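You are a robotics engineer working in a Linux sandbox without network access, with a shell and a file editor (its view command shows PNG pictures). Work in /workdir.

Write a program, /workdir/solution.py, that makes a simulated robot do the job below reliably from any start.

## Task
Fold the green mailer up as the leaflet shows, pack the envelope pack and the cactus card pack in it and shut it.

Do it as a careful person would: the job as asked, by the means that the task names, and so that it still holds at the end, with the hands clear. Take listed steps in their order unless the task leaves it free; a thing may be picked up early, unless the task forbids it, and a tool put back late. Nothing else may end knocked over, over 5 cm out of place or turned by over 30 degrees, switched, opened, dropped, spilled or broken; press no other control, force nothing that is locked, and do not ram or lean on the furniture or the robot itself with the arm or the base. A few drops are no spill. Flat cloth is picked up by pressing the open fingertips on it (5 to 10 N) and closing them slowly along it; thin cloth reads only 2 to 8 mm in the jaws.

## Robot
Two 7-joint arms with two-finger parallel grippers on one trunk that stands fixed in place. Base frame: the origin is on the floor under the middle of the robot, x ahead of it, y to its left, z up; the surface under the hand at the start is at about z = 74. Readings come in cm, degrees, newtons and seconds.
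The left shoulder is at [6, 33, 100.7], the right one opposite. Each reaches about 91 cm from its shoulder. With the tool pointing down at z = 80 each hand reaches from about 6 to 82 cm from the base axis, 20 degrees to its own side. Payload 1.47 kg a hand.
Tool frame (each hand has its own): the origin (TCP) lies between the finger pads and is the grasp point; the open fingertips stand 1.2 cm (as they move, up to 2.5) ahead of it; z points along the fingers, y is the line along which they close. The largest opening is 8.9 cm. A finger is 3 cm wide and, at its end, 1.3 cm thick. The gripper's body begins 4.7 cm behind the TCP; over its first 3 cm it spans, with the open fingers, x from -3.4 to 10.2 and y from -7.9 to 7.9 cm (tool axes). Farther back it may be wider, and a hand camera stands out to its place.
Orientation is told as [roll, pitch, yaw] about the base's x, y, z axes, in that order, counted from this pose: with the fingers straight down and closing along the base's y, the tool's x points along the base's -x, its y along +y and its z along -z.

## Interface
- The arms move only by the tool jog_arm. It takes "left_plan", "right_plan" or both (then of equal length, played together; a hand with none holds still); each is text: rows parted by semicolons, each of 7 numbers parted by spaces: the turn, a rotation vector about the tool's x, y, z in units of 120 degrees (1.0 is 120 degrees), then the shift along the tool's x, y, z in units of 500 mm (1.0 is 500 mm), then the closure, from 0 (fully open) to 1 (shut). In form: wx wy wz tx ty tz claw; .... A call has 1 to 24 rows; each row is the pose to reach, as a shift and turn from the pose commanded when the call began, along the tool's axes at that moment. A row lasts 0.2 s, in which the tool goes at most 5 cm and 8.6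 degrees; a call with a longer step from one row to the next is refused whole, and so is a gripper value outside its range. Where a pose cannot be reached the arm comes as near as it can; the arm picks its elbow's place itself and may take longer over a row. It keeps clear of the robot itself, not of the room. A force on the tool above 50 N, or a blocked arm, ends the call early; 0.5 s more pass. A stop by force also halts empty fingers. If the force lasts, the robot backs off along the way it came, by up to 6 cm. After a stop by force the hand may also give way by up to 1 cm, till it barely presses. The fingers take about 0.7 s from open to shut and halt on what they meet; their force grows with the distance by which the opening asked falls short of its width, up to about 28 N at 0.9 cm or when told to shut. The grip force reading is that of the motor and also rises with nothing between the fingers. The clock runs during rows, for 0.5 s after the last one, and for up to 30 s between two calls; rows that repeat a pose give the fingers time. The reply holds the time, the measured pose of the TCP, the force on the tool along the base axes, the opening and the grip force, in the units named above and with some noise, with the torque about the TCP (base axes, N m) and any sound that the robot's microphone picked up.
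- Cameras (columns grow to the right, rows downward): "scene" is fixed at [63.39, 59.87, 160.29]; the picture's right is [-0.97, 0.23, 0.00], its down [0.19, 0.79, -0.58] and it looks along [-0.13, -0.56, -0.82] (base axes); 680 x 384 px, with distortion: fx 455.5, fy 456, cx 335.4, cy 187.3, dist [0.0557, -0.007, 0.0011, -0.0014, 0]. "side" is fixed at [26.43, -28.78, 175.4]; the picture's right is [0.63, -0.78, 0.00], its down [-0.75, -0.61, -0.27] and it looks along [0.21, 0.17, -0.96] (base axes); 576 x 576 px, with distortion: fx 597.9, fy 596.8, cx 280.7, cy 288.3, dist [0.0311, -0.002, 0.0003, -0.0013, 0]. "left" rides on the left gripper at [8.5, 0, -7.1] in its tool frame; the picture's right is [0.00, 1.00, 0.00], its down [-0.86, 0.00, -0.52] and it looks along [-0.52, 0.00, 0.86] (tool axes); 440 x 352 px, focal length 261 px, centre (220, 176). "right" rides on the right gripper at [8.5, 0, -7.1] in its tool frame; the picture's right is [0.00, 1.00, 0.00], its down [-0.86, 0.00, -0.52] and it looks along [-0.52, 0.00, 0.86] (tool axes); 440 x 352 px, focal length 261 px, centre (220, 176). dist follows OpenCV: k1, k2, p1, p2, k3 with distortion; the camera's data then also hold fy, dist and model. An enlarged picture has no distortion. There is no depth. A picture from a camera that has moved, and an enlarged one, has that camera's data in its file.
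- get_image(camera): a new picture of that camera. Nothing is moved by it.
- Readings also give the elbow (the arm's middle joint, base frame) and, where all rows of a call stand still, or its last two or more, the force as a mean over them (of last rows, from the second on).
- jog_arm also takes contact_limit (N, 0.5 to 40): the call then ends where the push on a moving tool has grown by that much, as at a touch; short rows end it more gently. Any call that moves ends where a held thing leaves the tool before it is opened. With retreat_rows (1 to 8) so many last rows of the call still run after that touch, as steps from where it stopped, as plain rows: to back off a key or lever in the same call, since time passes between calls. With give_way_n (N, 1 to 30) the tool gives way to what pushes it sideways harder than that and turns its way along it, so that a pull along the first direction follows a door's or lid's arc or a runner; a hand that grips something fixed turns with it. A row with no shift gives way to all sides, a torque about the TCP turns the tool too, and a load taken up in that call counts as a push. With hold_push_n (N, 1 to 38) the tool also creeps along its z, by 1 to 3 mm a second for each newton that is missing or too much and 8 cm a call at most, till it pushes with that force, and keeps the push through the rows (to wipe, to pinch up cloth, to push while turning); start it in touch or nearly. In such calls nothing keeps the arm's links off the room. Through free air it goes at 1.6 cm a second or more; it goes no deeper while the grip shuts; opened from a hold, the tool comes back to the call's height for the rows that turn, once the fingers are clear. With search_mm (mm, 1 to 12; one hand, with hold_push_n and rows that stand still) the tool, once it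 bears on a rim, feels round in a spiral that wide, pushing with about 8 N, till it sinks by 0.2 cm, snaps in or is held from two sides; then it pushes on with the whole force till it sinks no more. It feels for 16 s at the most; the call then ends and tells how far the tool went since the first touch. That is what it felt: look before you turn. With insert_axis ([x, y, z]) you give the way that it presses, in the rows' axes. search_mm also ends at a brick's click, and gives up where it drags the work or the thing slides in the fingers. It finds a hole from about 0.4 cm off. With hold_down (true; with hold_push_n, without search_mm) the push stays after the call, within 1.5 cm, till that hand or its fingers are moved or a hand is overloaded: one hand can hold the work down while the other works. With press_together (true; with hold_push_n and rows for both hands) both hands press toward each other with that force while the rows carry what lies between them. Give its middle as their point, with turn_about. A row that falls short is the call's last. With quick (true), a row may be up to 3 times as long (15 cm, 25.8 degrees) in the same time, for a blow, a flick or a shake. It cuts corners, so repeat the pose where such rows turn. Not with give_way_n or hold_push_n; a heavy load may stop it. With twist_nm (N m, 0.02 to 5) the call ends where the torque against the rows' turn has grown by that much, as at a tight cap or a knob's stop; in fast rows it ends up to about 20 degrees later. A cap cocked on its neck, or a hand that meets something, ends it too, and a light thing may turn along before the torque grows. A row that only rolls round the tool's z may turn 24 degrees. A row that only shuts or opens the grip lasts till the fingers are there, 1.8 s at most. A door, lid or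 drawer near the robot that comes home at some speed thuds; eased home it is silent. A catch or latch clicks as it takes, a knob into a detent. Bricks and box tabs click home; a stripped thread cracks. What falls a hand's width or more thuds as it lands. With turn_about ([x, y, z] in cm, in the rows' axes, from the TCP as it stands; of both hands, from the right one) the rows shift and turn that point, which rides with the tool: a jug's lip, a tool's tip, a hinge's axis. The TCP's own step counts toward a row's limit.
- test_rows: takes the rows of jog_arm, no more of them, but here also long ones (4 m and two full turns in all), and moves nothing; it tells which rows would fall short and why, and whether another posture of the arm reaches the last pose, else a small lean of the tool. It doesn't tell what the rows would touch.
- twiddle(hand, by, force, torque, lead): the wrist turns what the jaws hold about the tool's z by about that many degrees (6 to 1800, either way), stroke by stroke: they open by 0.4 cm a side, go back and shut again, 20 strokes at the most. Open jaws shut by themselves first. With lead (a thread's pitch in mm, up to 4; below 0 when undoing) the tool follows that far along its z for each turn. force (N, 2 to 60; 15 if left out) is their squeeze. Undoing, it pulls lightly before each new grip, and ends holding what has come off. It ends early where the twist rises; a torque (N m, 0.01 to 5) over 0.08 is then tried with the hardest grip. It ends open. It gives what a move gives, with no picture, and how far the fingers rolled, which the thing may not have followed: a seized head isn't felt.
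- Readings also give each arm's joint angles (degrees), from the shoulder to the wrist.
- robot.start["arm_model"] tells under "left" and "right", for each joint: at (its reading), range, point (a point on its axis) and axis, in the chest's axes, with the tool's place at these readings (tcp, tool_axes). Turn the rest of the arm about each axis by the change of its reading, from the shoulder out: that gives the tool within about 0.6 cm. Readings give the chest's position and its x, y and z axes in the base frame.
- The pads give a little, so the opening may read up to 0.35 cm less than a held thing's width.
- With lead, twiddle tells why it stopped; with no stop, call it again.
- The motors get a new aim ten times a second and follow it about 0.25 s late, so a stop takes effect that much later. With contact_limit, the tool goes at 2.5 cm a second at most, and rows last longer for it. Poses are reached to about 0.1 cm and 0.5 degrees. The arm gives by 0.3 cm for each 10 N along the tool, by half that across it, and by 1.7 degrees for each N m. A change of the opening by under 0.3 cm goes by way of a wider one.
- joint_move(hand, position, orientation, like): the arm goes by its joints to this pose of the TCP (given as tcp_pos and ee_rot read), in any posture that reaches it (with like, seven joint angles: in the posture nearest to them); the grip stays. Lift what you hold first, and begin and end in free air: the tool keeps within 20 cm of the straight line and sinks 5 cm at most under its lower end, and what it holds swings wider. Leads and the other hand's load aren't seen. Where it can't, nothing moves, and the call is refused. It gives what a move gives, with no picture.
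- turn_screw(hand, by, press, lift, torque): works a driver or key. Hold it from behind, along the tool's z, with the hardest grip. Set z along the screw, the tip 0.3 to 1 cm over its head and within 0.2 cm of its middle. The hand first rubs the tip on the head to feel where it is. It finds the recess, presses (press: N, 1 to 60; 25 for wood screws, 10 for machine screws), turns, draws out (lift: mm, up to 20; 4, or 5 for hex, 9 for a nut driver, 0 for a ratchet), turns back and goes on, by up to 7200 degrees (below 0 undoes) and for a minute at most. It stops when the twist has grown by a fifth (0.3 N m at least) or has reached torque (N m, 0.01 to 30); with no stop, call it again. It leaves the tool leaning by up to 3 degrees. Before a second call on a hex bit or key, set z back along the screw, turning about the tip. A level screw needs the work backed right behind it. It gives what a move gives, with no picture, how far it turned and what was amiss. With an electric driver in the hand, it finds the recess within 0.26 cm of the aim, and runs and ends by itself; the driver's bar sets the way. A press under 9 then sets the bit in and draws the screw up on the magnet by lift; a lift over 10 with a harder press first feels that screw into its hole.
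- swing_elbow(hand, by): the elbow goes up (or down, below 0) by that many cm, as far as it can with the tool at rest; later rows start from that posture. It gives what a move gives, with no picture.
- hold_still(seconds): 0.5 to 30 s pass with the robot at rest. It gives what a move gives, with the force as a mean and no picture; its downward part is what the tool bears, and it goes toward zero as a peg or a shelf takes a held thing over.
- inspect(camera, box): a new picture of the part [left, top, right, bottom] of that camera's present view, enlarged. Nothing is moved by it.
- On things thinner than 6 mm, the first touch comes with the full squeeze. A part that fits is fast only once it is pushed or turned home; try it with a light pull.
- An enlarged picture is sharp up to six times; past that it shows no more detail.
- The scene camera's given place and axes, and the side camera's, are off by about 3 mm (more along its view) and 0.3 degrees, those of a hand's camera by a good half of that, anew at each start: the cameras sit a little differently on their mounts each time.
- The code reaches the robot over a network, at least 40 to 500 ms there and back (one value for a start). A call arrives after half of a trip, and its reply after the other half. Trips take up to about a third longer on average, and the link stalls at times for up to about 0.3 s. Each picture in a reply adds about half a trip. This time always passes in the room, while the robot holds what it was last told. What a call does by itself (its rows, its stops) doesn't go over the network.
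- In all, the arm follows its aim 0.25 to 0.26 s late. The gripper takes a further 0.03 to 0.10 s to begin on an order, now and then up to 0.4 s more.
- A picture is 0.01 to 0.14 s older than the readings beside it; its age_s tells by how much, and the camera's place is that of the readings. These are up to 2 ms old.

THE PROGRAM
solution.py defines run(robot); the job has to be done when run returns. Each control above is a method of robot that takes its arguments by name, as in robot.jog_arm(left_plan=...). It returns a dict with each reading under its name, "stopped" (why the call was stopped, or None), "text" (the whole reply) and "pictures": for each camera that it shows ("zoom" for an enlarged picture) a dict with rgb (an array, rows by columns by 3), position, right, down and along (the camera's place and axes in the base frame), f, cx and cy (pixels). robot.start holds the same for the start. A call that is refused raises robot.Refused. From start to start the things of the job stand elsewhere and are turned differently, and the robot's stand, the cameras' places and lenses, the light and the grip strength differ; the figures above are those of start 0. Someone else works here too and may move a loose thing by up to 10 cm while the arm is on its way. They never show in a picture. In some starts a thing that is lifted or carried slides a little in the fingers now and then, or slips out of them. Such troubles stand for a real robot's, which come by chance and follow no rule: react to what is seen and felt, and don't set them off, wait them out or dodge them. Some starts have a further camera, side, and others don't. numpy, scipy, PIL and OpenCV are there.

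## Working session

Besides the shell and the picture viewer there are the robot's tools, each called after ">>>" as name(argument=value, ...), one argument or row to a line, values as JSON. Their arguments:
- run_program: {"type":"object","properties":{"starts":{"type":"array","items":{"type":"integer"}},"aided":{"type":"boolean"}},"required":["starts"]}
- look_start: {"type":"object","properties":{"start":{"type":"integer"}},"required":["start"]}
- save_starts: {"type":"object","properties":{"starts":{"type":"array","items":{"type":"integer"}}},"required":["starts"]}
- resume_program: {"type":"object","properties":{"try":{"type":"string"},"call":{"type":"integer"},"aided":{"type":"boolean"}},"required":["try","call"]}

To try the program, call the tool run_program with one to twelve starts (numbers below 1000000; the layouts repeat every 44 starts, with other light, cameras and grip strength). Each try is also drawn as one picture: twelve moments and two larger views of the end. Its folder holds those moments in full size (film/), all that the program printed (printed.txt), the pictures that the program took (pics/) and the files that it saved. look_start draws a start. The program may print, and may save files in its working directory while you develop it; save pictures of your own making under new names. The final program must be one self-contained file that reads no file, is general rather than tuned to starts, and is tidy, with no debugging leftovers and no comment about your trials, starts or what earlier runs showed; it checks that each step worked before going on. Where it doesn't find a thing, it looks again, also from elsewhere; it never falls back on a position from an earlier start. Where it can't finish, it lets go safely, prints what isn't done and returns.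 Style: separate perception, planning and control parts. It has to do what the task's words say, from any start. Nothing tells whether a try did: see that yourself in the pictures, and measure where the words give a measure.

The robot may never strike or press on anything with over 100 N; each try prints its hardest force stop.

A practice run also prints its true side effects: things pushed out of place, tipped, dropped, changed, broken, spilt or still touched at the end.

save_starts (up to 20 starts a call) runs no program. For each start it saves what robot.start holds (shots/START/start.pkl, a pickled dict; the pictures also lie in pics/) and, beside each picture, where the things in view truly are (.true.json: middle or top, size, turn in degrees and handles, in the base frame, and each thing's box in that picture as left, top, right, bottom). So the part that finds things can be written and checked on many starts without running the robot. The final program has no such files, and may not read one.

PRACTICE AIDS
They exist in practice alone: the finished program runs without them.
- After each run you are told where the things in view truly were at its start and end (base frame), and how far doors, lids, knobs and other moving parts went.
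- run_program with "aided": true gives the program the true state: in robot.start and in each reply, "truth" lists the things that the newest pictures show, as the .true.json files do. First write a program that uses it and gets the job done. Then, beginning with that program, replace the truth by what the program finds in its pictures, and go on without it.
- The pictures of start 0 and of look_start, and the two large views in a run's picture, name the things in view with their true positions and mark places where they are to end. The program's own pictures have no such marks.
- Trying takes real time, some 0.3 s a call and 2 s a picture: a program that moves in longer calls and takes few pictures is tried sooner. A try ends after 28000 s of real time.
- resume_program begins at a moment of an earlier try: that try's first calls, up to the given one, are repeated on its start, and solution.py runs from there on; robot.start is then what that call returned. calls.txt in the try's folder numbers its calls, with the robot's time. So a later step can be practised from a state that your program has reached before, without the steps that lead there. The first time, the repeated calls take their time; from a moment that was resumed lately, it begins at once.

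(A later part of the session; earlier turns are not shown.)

```bash
cd /workdir && cat dev/f_ctl.py dev/f_dbg.py dev/extra.py
```

```text
# ---------------------------------------------------------------- control

ROW_TIME, ROWS_PER_CALL, TOP_SPEED = 0.2, 24, 24.5


class Failed(Exception):
    """A step didn't work."""


def blend(a, b, share):
    turn = Rotation.from_matrix(a.axes.T @ b.axes).as_rotvec()
    return Pose(a.pos + share * (b.pos - a.pos), a.axes @ Rotation.from_rotvec(share * turn).as_matrix(),
                a.opening + share * (b.opening - a.opening))


class Arms:
    """Plays lists of poses on the two arms and keeps track of what they were last told."""

    def __init__(self, robot):
        self.robot, self.reading = robot, robot.start
        self.aim = {hand: self.measured(hand) for hand in HANDS}
        self.fixes = dict.fromkeys(HANDS, 0)
        self.heard = ""

    def measured(self, hand):
        axes = Rotation.from_euler("xyz", self.reading[hand + "_ee_rot"], degrees=True).as_matrix() @ TOOL_DOWN
        return Pose(self.reading[hand + "_tcp_pos"], axes, min(FULL_OPENING, self.reading[hand + "_grip_width"]))

    def force(self, hand):
        return np.array(self.reading.get(hand + "_mean force", self.reading[hand + "_ft_force"]), float)

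    def wait(self, seconds):
        self.reading = self.robot.hold_still(seconds=seconds)

    def move(self, paths, speed=20.0, spin=40.0, carrying=False, **options):
        """Takes each hand through its poses (cm/s, degrees/s). Returns why it stopped early, or None."""
        rows = self._rows(paths, speed * ROW_TIME, spin * ROW_TIME)
        self.heard = ""
        while rows:
            count = 1
            while count < min(len(rows), ROWS_PER_CALL) and self._in_range(rows[count]):
                count += 1
            stop = self._call(rows[:count], options)
            if stop and "left the tool" in stop and not carrying:
                # Fingertips that only pressed on the card count as holding it.
                done = re.search(r"row (\d+)", stop)
                left = rows[min(count, int(done.group(1))) - 1 if done else count - 1:]
                rows = self._rows({hand: [row[hand] for row in left] for hand in paths},
                                  speed * ROW_TIME, spin * ROW_TIME)
            elif stop:
                return stop
            else:
                rows = rows[count:]
        return None

    def both(self, paths, **options):
        """Moves the hands where nothing should stop them."""
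        stop = self.move(paths, **options)
        if stop:
            raise Failed(f"the {' or '.join(paths)} arm was stopped: {stop}")

    def go(self, hand, *poses, **options):
        self.both({hand: poses}, **options)

    def grip(self, hand, opening):
        """Opens or shuts the jaws where they are, and tells their width then."""
        self.go(hand, self.aim[hand].opened(opening))
        return self.measured(hand).opening

    def let_go(self, hand, opening=4.0, distance=7.0):
        self.grip(hand, opening)
        self.go(hand, self.aim[hand].back(distance))

    def touch(self, hand, goal, limit=3.0, speed=1.2):
        """Creeps toward the goal; tells whether something was met on the way."""
        return bool(self.move({hand: [goal]}, speed=speed, contact_limit=limit))

    def press(self, hand, newtons, depth=1.8):
        """Lowers the fingertips on what is under them and leans on it. Returns the pose of first touch."""
        if not self.touch(hand, self.aim[hand].moved(-Z * depth)):
            raise Failed(f"the {hand} hand found nothing to press on")
        touched = self.measured(hand)
        self.lean(hand, newtons)
        return touched

    def lean(self, hand, newtons):
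        for _ in range(6):
            missing = newtons - self.force(hand)[2]
            if abs(missing) < min(2.5, 0.25 * newtons):
                break
            self.go(hand, *[self.aim[hand].moved(-Z * 0.026 * missing)] * 3, speed=1.2)

    def travel(self, hand, goal, height, carrying=False):
        """A short way: up to that height, over to the goal and down to it."""
        self._rise(hand, height, carrying)
        self.go(hand, *self._swing(hand, goal.moved(Z * max(0.0, height - goal.pos[2]))), goal,
                speed=TOP_SPEED, spin=42.5, carrying=carrying)

    def fly(self, hand, goal, height=106.0):
        """A long way, high over all things. It ends with the elbow up, whatever the posture was before."""
        self._rise(hand, height)
        for level in (height, height - 5, height - 10):
            above = goal.moved(Z * max(0.0, level - goal.pos[2])).opened(self.aim[hand].opening)
            sign = SIGN[hand]
            posture = [sign * bearing_of(wrist_place(hand, above)), 10, 0, 120, 0, 55, -sign * wrist_twist(hand, above)]
            angles = Rotation.from_matrix(above.axes @ TOOL_DOWN).as_euler("xyz", degrees=True)
            try:
                self.reading = self.robot.joint_move(hand=hand, position=above.pos.tolist(),
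                                                     orientation=angles.tolist(), like=posture)
            except self.robot.Refused:
                continue
            if self.reading["stopped"]:
                self._lose_aims()
                raise Failed(f"the {hand} arm was stopped: {self.reading['stopped']}")
            self.aim[hand] = above
            return self.go(hand, goal, speed=TOP_SPEED)
        return self.travel(hand, goal, height - 10)

    def park(self, hand):
        goal = rest(hand, self.aim[hand].opening)
        if np.linalg.norm(goal.pos - self.aim[hand].pos) > 3:
            self.fly(hand, goal)

    def _rise(self, hand, height, carrying=False):
        start = self.aim[hand]
        if start.pos[2] < height - 0.5:
            stop = self.move({hand: [start.moved(Z * (height - start.pos[2]))]},
                             speed=10 if carrying else TOP_SPEED, carrying=carrying)
            if stop and stop != "out of reach":
                raise Failed(f"the {hand} arm was stopped: {stop}")

    def _swing(self, hand, goal):
        """Poses on the straight way to the goal, turned the way round that the wrist allows."""
        start = self.aim[hand]
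        (lean0, bearing), (lean1, _) = lean_and_bearing(start.axes), lean_and_bearing(goal.axes)
        joint, twist = -SIGN[hand] * self.reading[hand + "_joint angles"][6], wrist_twist(hand, start)
        if np.linalg.norm(lean0) < 0.7:
            twist = joint + wrap(twist - joint)
        turn = (wrist_twist(hand, goal) - twist
                + wrap(bearing_of(wrist_place(hand, goal)) - bearing_of(wrist_place(hand, start))))
        count = max(1, math.ceil(max(np.linalg.norm(goal.pos - start.pos) / 4.8,
                                     math.hypot(turn, math.degrees(np.linalg.norm(lean1 - lean0))) / 7.8)))
        return [Pose(start.pos + s * (goal.pos - start.pos),
                     Rotation.from_rotvec(lean0 + s * (lean1 - lean0)).as_matrix()
                     @ rot(Z, bearing + s * turn + 180) @ TOOL_DOWN,
                     start.opening + s * (goal.opening - start.opening)) for s in np.arange(1, count + 1) / count]

    def _rows(self, paths, step, turn):
        rows, last = [], {hand: self.aim[hand] for hand in paths}
        for goals in zip(*paths.values()):
            goal = dict(zip(paths, goals))
            count = max(1, *(math.ceil(max(np.linalg.norm(goal[h].pos - last[h].pos) / step,
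                                           turn_between(goal[h].axes, last[h].axes) / turn) - 1e-3) for h in paths))
            rows += [{h: blend(last[h], goal[h], (i + 1) / count) for h in paths} for i in range(count)]
            last = goal
        return rows

    def _in_range(self, row):
        return all(np.linalg.norm(pose.pos - self.aim[hand].pos) < 49
                   and turn_between(pose.axes, self.aim[hand].axes) < 118 for hand, pose in row.items())

    def _row_text(self, hand, pose):
        start = self.aim[hand]
        turn = Rotation.from_matrix(start.axes.T @ pose.axes).as_rotvec(degrees=True) / 120
        shift = start.axes.T @ (pose.pos - start.pos) / 50
        closure = min(1.0, max(0.0, 1 - pose.opening / FULL_OPENING))
        return " ".join(f"{value:.5f}" for value in (*turn, *shift, closure))

    def _lose_aims(self, hands=HANDS):
        for hand in hands:
            self.aim[hand], self.fixes[hand] = self.measured(hand).opened(self.aim[hand].opening), 0

    def _call(self, rows, options):
        plans = {hand + "_plan": "; ".join(self._row_text(hand, row[hand]) for row in rows) for hand in rows[0]}
        self.reading = self.robot.jog_arm(**plans, **options)
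        self.heard += self.reading["text"]
        self.aim.update(rows[-1])
        stop = self.reading["stopped"]
        if stop or "hold_push_n" in options or "give_way_n" in options:
            self._lose_aims(HANDS if stop else rows[-1])
            return stop
        for hand, goal in rows[-1].items():
            now = self.measured(hand).opened(goal.opening)
            if (f"{hand} hand out of reach" in self.reading["text"]
                    and (np.linalg.norm(now.pos - goal.pos) > 1.5 or turn_between(now.axes, goal.axes) > 4)):
                self._lose_aims([hand])
                stop = "out of reach"
            elif np.linalg.norm(self.force(hand)) < 2 and self.fixes[hand] < 6:
                # After a stop the commanded pose is known only roughly; free moves pin it down again.
                self.fixes[hand] += 1
                self.aim[hand] = blend(goal, now, 1 / self.fixes[hand])
        return stop


# ======== development layer (never in the final program)
import builtins, pickle, base64, sys, traceback, time
np.set_printoptions(precision=1, suppress=True, linewidth=250)
LOG, TRUTH, SEEN, G = [], {}, {}, {'calls': 0, 't': 0}
OPT = dict(first=0, last=99, state=None, moves=True, hook=None, tmax=2500)
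NAMES = {'back wall': 'back', 'front wall': 'front', 'tuck flap': 'tuck', 'lid': 'lid'}
for _s in HANDS: NAMES.update({f'{_s} back ear': f'{_s} back ear', f'{_s} front ear': f'{_s} front ear', f'{_s} outer wall': f'{_s} outer', f'{_s} wall top': f'{_s} top', f'{_s} inner wall': f'{_s} inner', f'{_s} lid wing': f'{_s} wing'})
def print(*a): LOG.append(' '.join(map(str, a)))
def short(n): return ''.join(w[0] for w in n.split()) if ' ' in n else n[:4]
def changes():
    out = ''
    for n, t in TRUTH.items():
        if 'now' in t:
            if abs(t['now'] - SEEN.get(n, 0)) > 2.5: SEEN[n] = t['now']; out += ' %s=%.0f' % (short(n), t['now'])
        elif 'yaw' in t and 'centre' in t:
            p = np.r_[t['centre'], t['yaw'] / 5, t.get('tilt', 0) / 5]
            if n not in SEEN or np.abs(p - SEEN[n]).max() > .45: SEEN[n] = p; out += ' %s(%.1f,%.1f,%.1f|%.0f%s)' % (short(n).upper(), *t['centre'], t['yaw'], '/%d' % t['tilt'] if t.get('tilt') else '')
    return out
def true_box():
    m = TRUTH.get('green mailer')
    return m and Frame(*m['centre'][:2], m['yaw'])
def note(text):
    return ' | '.join(l[:110] for l in text.split('\n') if not l.startswith(('t:', 'left_', 'right_', 'chest')) and 'joints allow' not in l and 'stops so far' not in l and l.strip())
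class Spy:
    def __init__(s, r): s.__dict__['r'] = r
    def __getattr__(s, k):
        f = getattr(s.r, k)
        if k in ('start', 'Refused'): return f
        def g(**kw):
            G['calls'] += 1
            if G['t'] > OPT['tmax']: raise TimeoutError('dev time limit')
            try: r = f(**kw)
            except s.r.Refused as e: print('  REFUSED', k, str(e)[:200]); raise
            TRUTH.update({t['name'].replace('green mailer ', ''): t for t in r.get('truth', [])}); G['t'] = r.get('t', G['t'])
            if k in ('jog_arm', 'joint_move', 'hold_still'):
                fr = sys._getframe(1); chain = []
                while fr: chain.append((fr.f_code.co_name, fr.f_lineno, type(fr.f_locals.get('self')).__name__)); fr = fr.f_back
                names = [c[0] for c in chain]; top = next((c for c in chain if c[2] in ('Job', 'Scene')), chain[0])
                ch, nt = changes(), note(r['text']); B = true_box() or G['job'].scene.box or WORLD
                nt = '' if 'changed by as much' in nt and 'hear' not in nt else nt
                quiet = any(n in names for n in ('fly', 'travel', 'lean', 'park'))
                if ch or nt or not quiet:
                    o = '%d %.0fs %s:%d' % (G['calls'], r['t'], top[0][:9], top[1])
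                    for h in HANDS:
                        F = np.array(r.get(h + '_mean force', r[h + '_ft_force']))
                        if h + '_plan' in kw or kw.get('hand') == h or np.linalg.norm(F) > 2.5:
                            ax = Rotation.from_euler('xyz', r[h + '_ee_rot'], degrees=True).as_matrix() @ TOOL_DOWN; w = min(8.9, r[h + '_grip_width'])
                            o += ' %s(%.1f,%.1f,%.1f)w%.1f' % (h[0].upper(), *B.local(Pose(r[h + '_tcp_pos'], ax, w).tip()), w)
                            if np.linalg.norm(F) > 2: o += 'F(%.0f,%.0f,%.0f)' % tuple(B.axes.T @ F)
                            if nt and 'hear' not in nt: o += 'q' + ','.join('%.0f' % q for q in r[h + '_joint angles'])
                    print(o + ch, nt)
            return r
        return g
def err(F, n, m=360):
    t = TRUTH.get(n)
    return 'none' if F is None else '(%.1f,%.1f|%.0f)' % (*F.origin[:2], F.yaw) if not t else 'err(%.2f,%.2f|%.1f)' % (*(F.origin[:2] - t['centre'][:2]), (F.yaw - t['yaw'] + m / 2) % m - m / 2)
_fit = fit_mailer
def fit_mailer(views, guess, angles, unsure, spread):
    B, a, q = _fit(views, guess, angles, unsure, spread); T = {NAMES[n]: t['now'] for n, t in TRUTH.items() if n in NAMES}
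    print('  * fit call %d v%d s%.0f %s q%.3f' % (G['calls'], len(views), spread, err(B, 'green mailer'), q), *['%s %.0f/%.0f' % (short(n), a[n], T.get(n, -99)) for n in unsure], changes())
    return B, a, q
_fp = find_pack
def find_pack(view, pack, *a, **k):
    F = _fp(view, pack, *a, **k); print('  * pack', short(pack.name), err(F, pack.name, 180), changes()); return F
_fs = find_stand
def find_stand(*a):
    F = _fs(*a); print('  * stand', err(F, 'mailer leaflet'), F and '%.1f,%.1f|%.0f' % (*F.origin[:2], F.yaw)); return F
_hm = has_moved
def has_moved(view, box, angles):
    faces = [box.world(face) for face in outlines(angles).values()]
    print('  * confirm call %d' % G['calls'], Silhouette(view, view.green(), np.vstack(faces), 4).misfit(faces), err(box, 'green mailer'))
    pickle.dump((view.position, view.axes, view.focal, view.centre, view.green().astype(np.float16), plain(box), angles), open('confirm%d.pkl' % G['calls'], 'wb'))
    return _hm(view, box, angles)
_pi = find_pinch
def find_pinch(*a):
    p = _pi(*a)
    if p: print('  * pinch t=%.0f way %.0f depth %.1f stop' % (G['t'], bearing_of(p.way), p.depth), p.stop.tip(), 'hold', p.hold.tip())
    return p
def plain(v):
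    return ('F', *map(float, v.origin[:2]), float(v.yaw)) if isinstance(v, Frame) else ('P', v.pos.tolist(), v.axes.tolist(), float(v.opening)) if isinstance(v, Pose) else ('T', *map(float, v)) if isinstance(v, Table) \
        else ('D', [(k.name if isinstance(k, Pack) else k, plain(x)) for k, x in v.items()]) if isinstance(v, dict) else ('L', [p.name for p in v]) if isinstance(v, list) else ('A', v.tolist()) if isinstance(v, np.ndarray) else ('V', float(v) if isinstance(v, np.floating) else v)
def unplain(v):
    k = v[0]; P = {p.name: p for p in PACKS}
    return Frame(*v[1:]) if k == 'F' else Pose(v[1], np.array(v[2]), v[3]) if k == 'P' else Table(*v[1:]) if k == 'T' else {P.get(n, n): unplain(x) for n, x in v[1]} if k == 'D' else [P[n] for n in v[1]] if k == 'L' else np.array(v[1], np.float32) if k == 'A' else v[1]
_steps = Job.steps
def steps(job):
    G['job'] = job; out = []
    if OPT['state']:
        st = OPT['state']; G['calls'] += st['call']
        for k, v in st['scene'].items(): setattr(job.scene, k, unplain(v))
        job.arms.aim = unplain(st['aim']); job.arms.fixes = dict.fromkeys(HANDS, 6)
    def wrap_step(i, name, f):
        def g():
            print('#### %d %s call %d t=%.0f' % (i, name, G['calls'], G['t']))
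            if not G.get(i):
                G[i] = 1; open('state%d.txt' % i, 'w').write(repr(dict(call=G['calls'], aim=plain(job.arms.aim), scene={k: plain(v) for k, v in vars(job.scene).items() if k not in ('robot', 'arms')})))
            try: return f()
            except Exception as e:
                print('!!!! ' + ' < '.join('%s:%d' % (f.name, f.lineno) for f in traceback.extract_tb(e.__traceback__)[:0:-1]), repr(e)[:300]); raise
            finally: open('log.txt', 'w').write('\n'.join(LOG) + '\n')
        return g
    S = list(_steps(job)) + [('end', lambda: OPT['hook'] and OPT['hook'](job), None)]
    return [(n, wrap_step(i, n, f), h) for i, (n, f, h) in enumerate(S) if OPT['first'] <= i <= OPT['last']] + ([('end', wrap_step(OPT['last'] + 1, 'end', S[-1][1]), None)] if OPT['last'] < len(S) - 1 else [])
Job.steps = steps
_run = run
def run(robot):
    if OPT['state'] and 'left_tcp_pos' not in robot.start: robot.start = robot.hold_still(seconds=.5); G['calls'] += 1
    try: _run(Spy(robot))
    except Exception as e: print('CRASH ' + ' < '.join('%s:%d' % (f.name, f.lineno) for f in traceback.extract_tb(e.__traceback__)[::-1]), repr(e)[:300])
    finally: open('log.txt', 'w').write('\n'.join(LOG) + '\n'); builtins.print(LOG[-1][-200:])
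OPT['tmax']=700
```

```bash
cd /workdir && cat dev/f_see.py
```

```text
# ---------------------------------------------------------------- perception

MISFIT = 0.08


class View:
    """A picture with its camera's place. Colours are counted in parts of the table's colour."""

    def __init__(self, picture, wood=None):
        self.position = np.array(picture["position"], float)
        self.axes = np.array([picture[name] for name in ("right", "down", "along")], float).T
        self.focal, self.centre = picture["f"], np.array([picture["cx"], picture["cy"]]) - 0.5
        self.rgb = cv2.GaussianBlur(picture["rgb"].astype(np.float32), (0, 0), 0.6) + 1
        self.wood = self._table_colour() if wood is None else wood
        self.rgb /= self.wood

    def _table_colour(self):
        """Of all that lies in front of the robot, the table's wood is the least blue."""
        colours = self.plan(self.rgb, (47, -28), (80, 30), TABLE_Z, 0.5, np.nan).reshape(-1, 3)
        colours = colours[colours[:, 1] > 0.5 * np.nanmedian(colours[:, 1])]
        blue = np.log(colours[:, 2] / colours[:, 0])
        return np.median(colours[abs(blue - np.percentile(blue, 12)) < 0.1], axis=0)

    def project(self, points):
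        seen = (points - self.position) @ self.axes
        return self.focal * seen[..., :2] / np.maximum(seen[..., 2:], 1.0) + self.centre

    def on_table(self):
        """Where each pixel's ray meets the table's plane."""
        pixels = np.moveaxis(np.indices(self.rgb.shape[:2])[::-1], 0, -1)
        rays = np.dstack([(pixels - self.centre) / self.focal, np.ones(pixels.shape[:2])]) @ self.axes.T
        return self.position + rays * (TABLE_Z - self.position[2]) / np.minimum(rays[..., 2:], -1e-3)

    def plan(self, image, low, high, z, step, unseen=0.0):
        """The image as seen from above on the level z: rows along x, columns along y."""
        x, y = np.meshgrid(np.arange(low[0], high[0], step), np.arange(low[1], high[1], step), indexing="ij")
        pixels = self.project(np.dstack([x, y, np.full_like(x, z)])).astype(np.float32)
        return cv2.remap(image, pixels, None, cv2.INTER_LINEAR, borderValue=(unseen,) * 3)

    def green(self):
        """From 1 on green card to -1 on wood. Grey may be an arm that hides the card, so it counts less."""
        red, green, _ = np.moveaxis(self.rgb, -1, 0)
        return np.interp(np.log((green + 0.02) / (red + 0.02)),
                         (0.05, 0.15, 0.27, 0.45), (-1, -0.4, -0.3, 1)).astype(np.float32)

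    def paper(self, colour):
        """From 1 on pink or white paper to -1 on wood."""
        red, green, blue = np.log(np.moveaxis(self.rgb, -1, 0))
        if colour == "pink":
            likeness = np.minimum((blue - green - 0.14) / 0.08, (0.08 - green + red) / 0.05)
        else:
            likeness = np.minimum((blue - red - 0.17) / 0.1, (0.16 - abs(green - red - 0.2)) / 0.08)
        return np.clip(likeness, -1, 1) * (green > -0.9)


def climb(score, start, spread):
    """Seeks the highest score near the start, by sampling from a cloud that shrinks around the best."""
    rng = np.random.default_rng(0)
    mean, cover = np.array(start, float), np.diag(np.square(spread, dtype=float))
    count = 16 + 4 * len(mean)
    weights = np.log(count // 4 + 0.5) - np.log(np.arange(1, count // 4 + 1))
    weights /= weights.sum()
    rate = min(0.55, 2.6 / len(mean))
    for _ in range(round(13 / rate)):
        steps = rng.multivariate_normal(np.zeros(len(mean)), cover, count)
        best = steps[np.argsort([-score(mean + step) for step in steps])[:len(weights)]]
        mean, cover = mean + weights @ best, (1 - rate) * cover + rate * (best.T * weights) @ best
    return mean


class Silhouette:
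    """Tells how much of a view's evidence a set of flat faces covers, in square centimetres."""

    def __init__(self, view, evidence, corners, margin):
        self.view = view
        per_cm = view.focal / np.linalg.norm(corners.mean(axis=0) - view.position)
        pixels, size = view.project(corners), np.array(evidence.shape[::-1])
        self.low = np.clip(pixels.min(axis=0) - margin * per_cm, 0, size - 2).astype(int)
        high = np.clip(pixels.max(axis=0) + margin * per_cm, self.low + 2, size).astype(int)
        crop = evidence[self.low[1]:high[1], self.low[0]:high[0]].astype(np.float32)
        self.evidence = cv2.resize(crop, None, fx=2, fy=2)
        self.per_cm = 2 * per_cm

    def mask(self, faces):
        mask = np.zeros(self.evidence.shape, np.uint8)
        pixels = np.rint(16 * (2 * (self.view.project(np.vstack(faces)) - self.low) + 0.5)).astype(np.int32)
        first = 0
        for face in faces:
            cv2.fillPoly(mask, [pixels[first:first + len(face)]], 1, cv2.LINE_8, 4)
            first += len(face)
        return mask

    def covered(self, faces):
        mask = self.mask(faces)
        return cv2.mean(self.evidence, mask)[0] * cv2.countNonZero(mask) / self.per_cm ** 2

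    def misfit(self, faces):
        """The areas that speak for the faces, and against them: wood within their outline, or the thing beyond."""
        mask = self.mask(faces)
        inside = cv2.distanceTransform(mask, cv2.DIST_L2, 3) / self.per_cm
        outside = cv2.distanceTransform(1 - mask, cv2.DIST_L2, 3) / self.per_cm
        against = (abs(inside - 1.2) < 0.8) & (self.evidence < -0.8) | (abs(outside - 1.2) < 0.8) & (self.evidence > 0.5)
        return np.array([((mask > 0) & (self.evidence > 0.5)).sum(), against.sum()]) / self.per_cm ** 2


def find_table(views):
    """Finds the front and left edges, as the first steps in colour on the way out from the middle."""
    def edge(axis, low, high, inward):
        steps = []
        for view in views:
            hidden = cv2.dilate(((view.green() > -0.1) | (view.rgb[..., 1] < 0.2)).astype(np.uint8), np.ones((5, 5)))
            colour = np.where(hidden[..., None], np.nan, np.log(view.rgb)).astype(np.float32)
            colour = np.moveaxis(view.plan(colour, low, high, TABLE_Z, 0.2, np.nan), axis, 0)
            inner, outer = (colour[4:], colour[:-4])[::inward]
            steps.append(np.where(inner[..., 2] - inner[..., 0] < 0.2, np.abs(inner - outer).max(axis=2), np.nan))
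        rise = np.array([np.median(row[row >= 0]) if (row >= 0).sum() > 50 else 0.0 for row in np.hstack(steps)])
        strong = np.flatnonzero(rise > max(0.11, 0.4 * rise.max()))
        if not len(strong):
            return None
        first = strong[-1] if inward > 0 else strong[0]
        return low[axis] + 0.2 * (strong[abs(strong - first) < 6].mean() + 2)

    front = edge(0, (19, -28), (52, 31), 1)
    left = front and edge(1, (front + 1, 28), (front + 55, 64), -1)
    return Table(front, left) if left else None


def find_stand(views, table, guess, spread):
    """The frame of the leaflet's stand, or None."""
    def faces(place):
        frame = Frame(*place)
        return [frame.world(face) for face in STAND_FACES]

    start = (*guess.origin[:2], guess.yaw)
    tests = [Silhouette(view, np.where(view.green() > 0, -0.4, view.paper("white"))
                        * (table.margin(view.on_table()) > 1.5), np.vstack(faces(start)), 3 * spread) for view in views]
    place = climb(lambda p: sum(test.covered(faces(p)) for test in tests), start, (spread, spread, 1.5 * spread))
    agree, against = sum(test.misfit(faces(place)) for test in tests)
    return Frame(*place) if agree > 60 and against < 0.4 * agree else None


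def find_blank(views):
    """A rough frame of the flat blank, wherever it lies."""
    low, high = (-10, -60), (115, 90)
    evidence = sum(view.plan(cv2.blur(view.green(), (4, 4)), low, high, TABLE_Z, 1.0) for view in views)
    best = (-np.inf, None)
    for yaw in range(0, 360, 6):
        shape = np.zeros((61, 61), np.float32)
        for face in outlines({}).values():
            cv2.fillPoly(shape, [np.rint(8 * (face @ rot(Z, yaw).T + 30)[:, 1::-1]).astype(np.int32)], 1, cv2.LINE_8, 3)
        _, score, _, (column, row) = cv2.minMaxLoc(cv2.matchTemplate(evidence, shape, cv2.TM_CCORR) / shape.sum())
        best = max(best, (score, Frame(low[0] + row + 30, low[1] + column + 30, yaw)), key=lambda pair: pair[0])
    return best[1]


def fit_mailer(views, guess, angles, unsure, spread):
    """The mailer's frame and hinge angles that explain the views best, and the share that they don't explain.

    `unsure` names the hinges that may differ from `angles`, and by about how much.
    """
    def faces(values):
        frame = Frame(*values[:3])
        return [frame.world(face) for face in outlines({**angles, **dict(zip(unsure, values[3:]))}).values()]

    def score(values):
        shape = faces(values)
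        return sum(test.covered(shape) for test in tests) - 0.3 * np.square((values - start) / spreads).sum()

    start = np.array([*guess.origin[:2], guess.yaw, *(angles.get(name, 0.0) for name in unsure)])
    spreads = np.array([spread, spread, 3 * spread, *unsure.values()])
    tests = [Silhouette(view, view.green(), np.vstack(faces(start)), 4 + 2 * spread) for view in views]
    values = climb(score, start, spreads)
    agree, against = sum(test.misfit(faces(values)) for test in tests)
    return Frame(*values[:3]), {**angles, **dict(zip(unsure, values[3:]))}, against / agree if agree > 60 else 1.0


def has_moved(view, box, angles):
    """Whether the mailer, as far as the view shows it, is clearly not in that place."""
    faces = [box.world(face) for face in outlines(angles).values()]
    agree, against = Silhouette(view, view.green(), np.vstack(faces), 4).misfit(faces)
    return against > 1e3 + 0.2 * agree


def find_pack(view, pack, low, high, lift=0.0):
    """The frame of a pack that lies flat between those corners, by the mark on its top; or None.

    Either mark holds more blue light than what is around it, by a level that the shadows decide.
    """
    step, z = 0.1, TABLE_Z + lift + pack.size[2]
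    blue, paper = (view.plan(image, low, high, z, step) for image in (view.rgb[..., 2], view.paper(pack.colour)))
    best = (0.9, None)
    for level in np.geomspace(0.4, 2.0, 16):
        count, labels, stats, _ = cv2.connectedComponentsWithStats((blue > level).astype(np.uint8))
        for label in range(1, count):
            if 0.6 < stats[label, cv2.CC_STAT_AREA] * step ** 2 / np.prod(pack.mark) < 1.3:
                mark = labels == label
                (x, y), (a, b), yaw = cv2.minAreaRect(np.argwhere(mark).astype(np.float32))
                for size, turn in (((a, b), 0), ((b, a), 90)):
                    error = np.abs(np.array(size) * step + step - pack.mark).max()
                    if error < best[0] and paper[mark].mean() > 0:
                        best = (error, Frame(low[0] + x * step, low[1] + y * step, yaw + turn))
    return best[1]
```

```bash
cd /workdir && grep -n "def push_stand" -A60 dev/old_job_048.py | head -90; grep -n "def lay_out_blank" -A45 dev/old_job_048.py; grep -n "def find_pinch" -A60 dev/old_plan_048.py; ls runs | tail -20; cat dev/arms.py; cat dev/pz2.py; cat dev/cyc.py
```

```text
236:    def push_stand(self, along, length, hold=None):
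237-        """Pushes the stand back toward its place. A blank that it pinches is held, and creeps out bit by bit."""
238-        arms, stand = self.arms, self.scene.stand
239-        normal, start = stand.axes[:, 1], board_push(stand, along)
240-        way = stand.local(board_push(self.scene.stand_home, along).pos) - stand.local(start.pos)
241-        way = stand.axes @ direction(np.clip(bearing_of(way), BACK - 25, BACK + 25))
242-        arms.park("left")
243-        arms.fly("right", start.moved(-2 * normal), 96)
244-        if hold is not None:
245-            arms.fly("left", WORLD.pose((*hold[:2], CARD + 0.9), 45), 96)
246-            arms.press("left", 28)
247-            arms.move({"left": [arms.aim["left"]] * 6}, hold_push_n=34, hold_down=True)
248-        gone, push, hardest = -1.0, 0.0, 0.0
249-        while gone < length + 0.06 * push and (hardest < 15 or 7 < push < 36):
250-            gone += np.clip((28 - push) * 0.06, 0.02, 0.8)
251-            if arms.move({"right": [start.moved(gone * way)] * 3}, speed=1.5):
252-                break
253-            push = -arms.force("right") @ normal
254-            hardest = max(hardest, push)
255-            if push > 23:
256-                arms.wait(8)
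257-        arms.move({"right": [arms.aim["right"].moved(-4 * normal)]}, speed=3)
258-        if hold is not None:
259-            arms.move({"left": [arms.measured("left").opened(0).moved(Z * 3)]}, speed=6)
260-            arms.park("left")
261-        self.scene.stand = stand.shifted(way * min(gone, length))
262-        arms.park("right")
263-
264-    # The front and back walls
265-
266-    def raise_back_wall(self):
267-        """Tips all behind the front wall up, which creases that wall too, and then folds the back wall over."""
268-        if self.scene.angles.get("back", 0) > 55:
269-            return
270-        if not at_station(self.scene.box, wall_station(self.scene.table, self.scene.stand_home)):
271-            self.lay_out_blank()
272-        arms, box = self.arms, self.scene.box
273-        path, hold, inner = under_the_tuck(box), blank_hold(box, -8.3), blank_hold(box, -4.2)
274-        arms.fly("left", path[0])
275-        self.approach("right", hold.moved(Z * 0.8))
276-        arms.press("right", 14)
277-        arms.go("left", *path[1:], speed=10)
278-        arms.go("left", *lid_arc(box, -WALL_V, (28, 35, 42, 49, 56, 63, 70, 76, 82, 88, 88)), speed=14)
279-        arms.go("left", *lid_arc(box, -WALL_V, (80, 70, 60, 50, 40, 30)), *lid_arc(box, WALL_V, (32,)), speed=16)
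280-        arms.go("right", hold.moved(Z * 2.5), inner.moved(Z * 2.5), inner.moved(Z * 0.9), speed=7)
281-        arms.press("right", 15)
282-        arms.go("left", *lid_arc(box, WALL_V, range(40, 101, 10)), speed=10)
283-        arms.go("left", wall_push(box, BACK, -2, WALL_V + 10 * cos(97), 10 * sin(97), 44),
284-                *wall_arc(box, BACK, -2, (95,)), speed=8)
285-        arms.go("left", *wall_arc(box, BACK, -2, (100, 110, 120, 130, 136, 141, 141, 141)), speed=6)
286-        arms.wait(20)
287-        arms.go("left", *wall_arc(box, BACK, -2, (130, 110, 90, 75)), wall_push(box, BACK, -2, 13, 5, 42), speed=10)
288-        arms.go("right", arms.aim["right"].moved(Z * 3), arms.aim["right"].moved(box.axes @ (0, -10, 12)))
289-        arms.go("left", wall_push(box, BACK, -2, 22, 10, 42))
290-        self.scene.angles = {"back": 76, "lid": -5, "front": 35}
291-        self.scene.locate({"back": 10, "lid": 4, "front": 12})
292-        if self.scene.angles["back"] < 55:
293-            raise Failed("the back wall doesn't stand")
294-
295-    def raise_front_wall(self):
296-        arms, box = self.arms, self.scene.box
200:    def lay_out_blank(self):
201-        scene, home = self.scene, self.scene.stand_home
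202-        station = wall_station(scene.table, home)
203-        self.arms.park("right")
204-        for _ in range(40):
205-            scene.locate_blank()
206-            box, stand = scene.box, scene.stand
207-            pinch, lag = find_pinch(box, stand, scene.table), stand_lag(stand, home)
208-            if pinch:
209-                wanted = np.clip(1.3 * pinch.depth + 3, 6, 9)
210-                room = min(np.interp(pinch.middle, (-STAND_U, STAND_U), lag), lag.mean() + 1.5)
211-                if room > 0.6 * wanted:
212-                    askew = wrap(stand.yaw - home.yaw)
213-                    self.push_stand(max(pinch.middle - 0.5 - 0.1 * askew, 0.6 - STAND_U), room - 1, pinch.hold)
214-                else:
215-                    self.slide([box, carried(box, stand, home.shifted(pinch.way * wanted, -5))], 14)
216-            elif lag.mean() > 2:
217-                along = np.clip(12.6 * (lag[1] - lag[0]) / lag.mean(), -17, 17)
218-                self.push_stand(along, np.interp(along, (-STAND_U, STAND_U), lag) - 0.5)
219-            elif not at_station(box, station):
220-                frames = route(box, station, {}, scene.table, stand)
221-                self.slide([f for f in frames if abs(wrap(f.yaw - box.yaw)) < 62 and f.distance(box) < 20], 10)
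222-            else:
223-                return
224-        raise Failed("the blank didn't come to lie at the table's edge")
225-
226-    def slide(self, frames, newtons):
227-        arms = self.arms
228-        path = stroke(frames, self.scene.table, self.scene.stand)
229-        arms.fly("left", path[0].moved(Z * 0.8))
230-        arms.press("left", newtons)
231-        sunk = Z * (arms.aim["left"].pos[2] - path[0].pos[2])
232-        arms.move({"left": [pose.moved(sunk) for pose in path[1:]]}, speed=5, spin=25, hold_push_n=newtons)
233-        arms.go("left", arms.aim["left"].moved(Z * 3), speed=10)
234-        self.scene.box = frames[-1]
235-
236-    def push_stand(self, along, length, hold=None):
237-        """Pushes the stand back toward its place. A blank that it pinches is held, and creeps out bit by bit."""
238-        arms, stand = self.arms, self.scene.stand
239-        normal, start = stand.axes[:, 1], board_push(stand, along)
240-        way = stand.local(board_push(self.scene.stand_home, along).pos) - stand.local(start.pos)
241-        way = stand.axes @ direction(np.clip(bearing_of(way), BACK - 25, BACK + 25))
242-        arms.park("left")
243-        arms.fly("right", start.moved(-2 * normal), 96)
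244-        if hold is not None:
245-            arms.fly("left", WORLD.pose((*hold[:2], CARD + 0.9), 45), 96)
170:def find_pinch(box, stand, table):
171-    """How the blank gets out from between the stand's foot and its board, or None if it isn't in there.
172-
173-    Gives the way and the distance to pull, the middle of the stretch of the board's
174-    edge that lies on the card, and a spot in line with that where the blank can be held.
175-    """
176-    points, inset = blank_points()
177-    local = stand.local(box.world(points))
178-    under = local[(abs(local[:, 1] + STAND_V) < 0.4) & (abs(local[:, 0]) < STAND_U + 0.5)]
179-    if not len(under):
180-        return None
181-    middle = np.clip((under[:, 0].min() + under[:, 0].max()) / 2, 1.5 - STAND_U, STAND_U - 1.5)
182-    options = []
183-    for slant in range(-10, 21, 5):
184-        way = direction(FRONT - slant)
185-        travel = (local[:, 1] + STAND_V) / -way[1]
186-        depth = travel[abs(local[:, 0] + travel * way[0]) < STAND_U + 0.5].max()
187-        along, aside = ((local - under.mean(axis=0)) @ axis for axis in (way, np.cross(Z, way)))
188-        cost = (3 * abs(aside) + 0.5 * abs(along - 27) + 10 * np.maximum(2.5 - inset, 0)
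189-                + 10 * np.maximum(3 - table.margin(box.world(points)), 0))
190-        options.append((depth + cost.min() + abs(slant) / 20, Pinch(stand.axes @ way, max(depth, 0), middle, box.world(points[cost.argmin()]))))
191-    return min(options, key=lambda option: option[0])[1]
192-
193-
194-def stand_lag(stand, home):
195-    """How far the left and the right end of the board have come forward from their places."""
196-    return -STAND_V - home.local(stand.world([(-STAND_U, -STAND_V, 0), (STAND_U, -STAND_V, 0)]))[:, 1]
197-
198-
199-def carried(box, stand, goal):
200-    """Where the blank lies when the stand, which pinches it, has come to that goal."""
201-    return Frame(*goal.world(stand.local(box.origin))[:2], box.yaw + goal.yaw - stand.yaw)
202-
203-
204-def board_push(stand, along):
205-    """The right hand's shut fingers low on the board. The hand lies back to its shoulder, clear of the left arm."""
206-    return stand.pose((along, 2 * BOARD_SLOPE - STAND_V - 0.5, 2), BACK + 42, 55, FRONT + 42)
207-
208-
209-# The front and back walls
210-
211-def wall_push(box, side, along, out, up, lean):
212-    """A shut finger that comes from that side, with its leading edge `out` from the middle."""
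213-    return box.pose(out * direction(side) + along * direction(side + 90) + up * Z, side, lean, side, at=(-1.5, 0))
214-
215-
216-def wall_arc(box, side, along, angles, radius=4.7):
217-    """The finger's way on the outside of the front or back wall as that turns through the angles."""
218-    return [wall_push(box, side, along, WALL_V + radius * cos(a) + CARD / 2 * sin(a),
219-                      CARD / 2 + radius * sin(a) - CARD / 2 * cos(a),
220-                      np.interp(a, (30, 70, 115, 141, 160), (25, 42, 24, 24, 20))) for a in angles]
221-
222-
223-def blank_hold(box, v):
224-    """The right hand's fingertips on the blank. The hand leans away from the rising lid."""
225-    return box.pose((2, v, CARD), FRONT, 32, FRONT, 6.0, at=(1.5, 0))
226-
227-
228-def under_the_tuck(box):
229-    """Down beside the table's edge, under the overhanging tuck flap and up with it."""
230-    return [wall_push(box, BACK, -2, *spot) for spot in (
045_start2
045_start8
046_start1
046_start2
047_start0
047_start1
047_start3
047_start7
048_start10
048_start12
048_start14
048_start16
048_start3
048_start4
048_start6
048_start8
049_start14
049_start16
049_start3
049_start4
src=''.join(open(f'/workdir/dev/f_{n}.py').read() for n in ('geo','see','plan')); exec(src)
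c=open('/workdir/dev/clear.py').read(); exec(c[c.index('def hand_boxes'):])
np.set_printoptions(precision=1,suppress=True,linewidth=200)
def chain(h,q):
    p,R,ax,pt=fk(h,q); P=[pt[1],pt[2],pt[3],pt[4],pt[5],pt[6],p-5*R[:,2],p+2*R[:,2]]
    return np.vstack([np.linspace(a,b,8) for a,b in zip(P,P[1:])])
def gap(ql,qr):
    a,b=chain('left',ql),chain('right',qr); d=np.linalg.norm(a[:,None]-b[None],axis=2); i,j=np.unravel_index(d.argmin(),d.shape); return d.min(),i//8,j//8
def solve(h,pose):
    s=SIGN[h]; return ik(h,[s*bearing_of(wrist_place(h,pose)),10,0,120,0,55,-s*wrist_twist(h,pose)],pose,60)
J={0:((51.8,8.9,4),(78.6,-15.2,-86),30,39),1:((53.9,11.4,-116),(84.2,-19.3,-90),35,39),3:((60.2,31.1,-116),(82.3,-6.9,-98),40,44),4:((52.6,8,-119),(73.4,-16.8,-91),25,34),
5:((58.9,26.1,-134),(85.4,-5.1,-96),40,49),12:((57,29,-119),(86.6,-1.9,-87),45,49),14:((49.9,33.8,-6),(77,8.9,-88),30,54),16:((52.5,29.4,-122),(77.4,-8,-99),35,44),18:((46.6,29.8,-110),(77.6,-6.7,-91),35,49)}
exec(open('/workdir/dev/arms.py').read())
for s,(b,st,e,L) in J.items():
    box,stand,tb=Frame(*b),Frame(*st),Table(e,L)
    for k in range(3):
        p=find_pinch(box,stand,tb)
        if not p: break
        rl,rr=solve('left',p.hold),solve('right',p.stop)
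        ql,qr=rl[0],rr[0]
        print(s,'way %.0f (slant %.0f) depth %.1f'%(bearing_of(p.way),wrap(stand.yaw+270-bearing_of(p.way)),p.depth),'stop',stand.local(p.stop.tip()),'hold',box.local(p.hold.tip())[:2],'dist %.0f'%np.linalg.norm(p.hold.pos-p.stop.pos),'reach %.0f %.0f'%(reach('left',p.hold),reach('right',p.stop)),'gap %.1f'%gap(ql,qr)[0],np.array(qr))
        box=box.shifted(p.way*max(3,p.depth/2.2))
import re,sys
exec(open('/workdir/dev/pz.py').read().split("def truth")[0])
def chord(box,stand):
    pts=[]
    for n,f in outlines({}).items():
        l=stand.local(box.world(f)); us=[]
        for a,b in zip(l,np.roll(l,1,axis=0)):
            if (a[1]+STAND_V)*(b[1]+STAND_V)<0: us.append(a[0]+(b[0]-a[0])*(-STAND_V-a[1])/(b[1]-a[1])+21)
        if us and max(us)>0: pts.append('%s %.1f-%.1f'%(''.join(w[0] for w in n.split()) if ' ' in n else n,max(0,min(us)),max(us)))
    return ','.join(pts)
L=open(sys.argv[1]).read().split('\n'); n=0; box=None; act=''; t=0; Fs=[]; t0=0
for l in L:
    m=re.search(r'GM\(([-\d.]+),([-\d.]+),[-\d.]+\|(-?\d+)',l)
    if m: box=Frame(*map(float,m.groups()))
    m=re.match(r'\d+ (\d+)s (\w+)',l)
    if m:
        t=int(m.group(1))
        if m.group(2) in('slide','push_stan','pull_out','free_blan'): act=m.group(2)[:5]
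        f=re.search(r'R\([^)]*\)w[\d.]+F\(([-\d]+),([-\d]+),([-\d]+)',l)
        if f and act!='slide': Fs.append(math.hypot(int(f.group(1)),int(f.group(2))))
    if l.startswith('!!!!'): print('   ',l[-110:])
    m=re.search(r'\* stand \S+ ([-\d.]+),([-\d.]+)\|(-?\d+)',l)
    if m and box:
        st=Frame(*map(float,m.groups())); E=st.world((-21,-STAND_V,0)); e=box.local(E)
        print('%4d %-5s F%2.0f stand %.1f,%.1f|%.0f E %.1f,%.1f box|%.0f rel %.0f E@box %.1f,%.1f'%(t,act,np.median(Fs) if Fs else 0,*st.origin[:2],st.yaw,*E[:2],box.yaw,wrap(box.yaw-st.yaw),*e[:2]),chord(box,st)); act=''; Fs=[]; n+=1
        if n>=int(sys.argv[2]): break
```

View /workdir/start0/pics/000_scene.png

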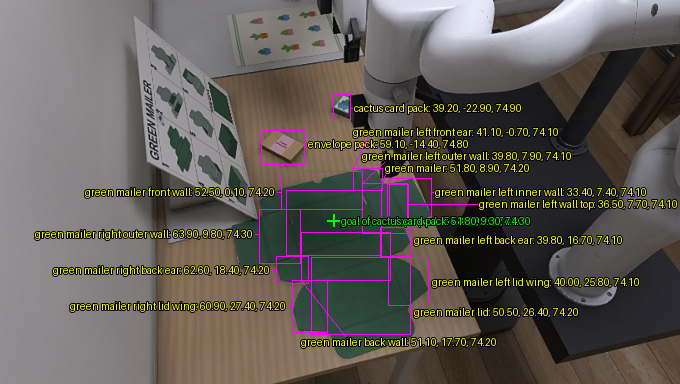

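```bash
cd /workdir && for s in 3 16; do echo == $s; grep "####\|GM(" runs/049_start$s/log.txt | cut -c1-150 | head -14; done; echo; grep "####\|!!!!\|REFUS" runs/048_start8/log.txt | cut -c1-200; grep "####\|!!!!\|REFUS" runs/048_start10/log.txt | cut -c1-200
```

```text
== 3
#### 0 finding the things call 0 t=0
1 4s look:951 L(7.9,-2.0,43.6)w8.9 GM(60.3,31.2,74.2|-116/1) EP(47.6,-1.7,74.8|79) CCP(57.2,-13.8,74.9|-152) ML(82.3,-6.9,87.3|-98) 
#### 1 making room call 6 t=9
8 14s make_room:1079 L(6.9,-26.7,29.9)w8.9 GM(60.8,31.5,74.2|-118/1) 
16 27s carry:1112 R(52.2,26.3,3.3)w5.4 GM(61.3,31.8,74.2|-119/1) CCP(59.0,-26.6,77.4|-90) 
30 44s pick:1097 R(33.8,3.7,30.8)w8.9 GM(61.8,32.0,74.2|-120/1) 
39 57s set_down:1121 R(58.5,17.4,0.6)w5.7 GM(62.3,32.3,74.2|-122/1) EP(46.0,-26.8,74.8|89) 
#### 2 laying out the blank call 45 t=65
51 73s pull_out:1163 R(10.0,20.7,21.2)w7.4 GM(62.8,32.6,74.2|-123/1) 
61 90s pull_out:1171 L(10.9,-4.0,0.2)w0.0F(3,3,34) GM(63.3,32.7,74.2|-124/1) 
64 94s pull_out:1171 L(11.1,-4.1,0.1)w0.0F(0,15,36) GM(62.6,33.3,74.2|-124/1) ML(81.9,-6.2,87.3|-98) 
70 111s pull_out:1171 L(11.3,-4.8,0.2)w0.0F(-2,18,36) R(9.3,23.6,5.3)w0.0F(1,-7,3) GM(62.4,33.8,74.2|-125/1) 
87 168s pull_out:1176 L(12.7,-9.3,0.3)w0.0 GM(63.0,34.0,74.3|-126/1) ML(84.6,-4.7,87.3|-90) 
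91 173s pull_out:1178 R(9.8,19.9,5.1)w0.0 GM(63.5,34.2,74.2|-127/1) 
== 16
#### 0 finding the things call 0 t=0
1 4s look:951 L(2.6,4.4,43.5)w8.9 GM(52.7,29.6,74.2|-122/1) EP(53.9,-5.7,74.8|61) CCP(47.0,-18.1,74.9|-33) ML(77.4,-8.0,87.3|-99) 
#### 1 making room call 6 t=10
7 13s make_room:1079 L(4.0,-20.6,30.9)w8.9 GM(53.3,29.9,74.2|-124/1) 
13 23s pick:1102 R(43.5,21.6,1.7)w8.9 GM(53.8,30.3,74.2|-125/1) 
#### 2 laying out the blank call 38 t=59
46 71s pull_out:1164 R(5.1,26.3,5.0)w0.0 GM(54.4,30.5,74.3|-126/1) 
59 95s pull_out:1175 L(7.2,-1.6,0.2)w0.0F(3,12,38) R(5.6,26.6,5.1)w0.0F(0,-3,2) GM(53.9,30.7,74.2|-125/1) 
79 139s pull_out:1179 R(68.2,19.8,30.1)w0.0 GM(53.4,30.3,74.3|-122/1) 
105 188s pull_out:1175 L(10.2,-2.2,0.2)w0.0F(1,14,38) R(5.6,26.5,5.2)w0.0F(2,-5,3) GM(52.9,30.7,74.3|-121/1) 
121 240s pull_out:1176 L(11.2,-6.8,0.6)w0.0 GM(53.6,30.9,74.3|-121/1) ML(80.3,-6.0,87.3|-92) 
135 263s pull_out:1163 R(6.1,24.0,5.0)w0.0 GM(54.1,31.4,74.3|-122/1) 
137 267s pull_out:1165 L(10.0,-0.5,20.8)w8.8 GM(54.7,31.7,74.3|-123/1) 
150 286s pull_out:1171 L(10.5,-1.0,0.1)w0.0F(-1,18,37) R(6.1,26.4,5.2)w0.0F(1,-4,3) GM(54.4,32.2,74.3|-123/1) 

#### 0 finding the things call 0 t=0
#### 1 making room call 6 t=9
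#### 2 laying out the blank call 38 t=56
#### 3 raising the back wall call 80 t=134
#### 4 raising the front wall call 120 t=225
#### 5 turning the mailer to the robot call 144 t=287
#### 6 folding the ears in call 167 t=320
#### 7 rolling the right wall call 223 t=411
!!!! latch:1341 < roll:1325 < roll_right_wall:1298 Failed("the right wall's tabs didn't click")
#### 0 finding the things call 0 t=0
#### 1 making room call 6 t=10
!!!! both:796 < go:799 < travel:832 < carry:1111 < make_room:1085 Failed('the right arm was stopped: stopped in row 5 (right hand): the held thing left the tool; the commanded pose is now the measured
#### 1 making room call 21 t=34
#### 2 laying out the blank call 54 t=76
#### 3 raising the back wall call 85 t=129
#### 4 raising the front wall call 123 t=212
#### 5 turning the mailer to the robot call 148 t=275
#### 6 folding the ears in call 171 t=304
#### 7 rolling the right wall call 227 t=392
#### 8 rolling the left wall call 267 t=453
#### 9 packing call 299 t=503
!!!! both:796 < go:799 < travel:832 < carry:1111 < stow:1366 < pack:1348 Failed('the right arm was stopped: stopped in row 10 (right hand): the held thing left the tool; the commanded pose is now the 
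#### 9 packing call 320 t=533
!!!! both:796 < go:799 < travel:832 < carry:1111 < stow:1366 < pack:1348 Failed('the right arm was stopped: stopped in row 13 (right hand): the held thing left the tool; the commanded pose is now the 
#### 9 packing call 364 t=595
#### 10 shutting the lid call 392 t=633
#### 11 end call 435 t=729
```

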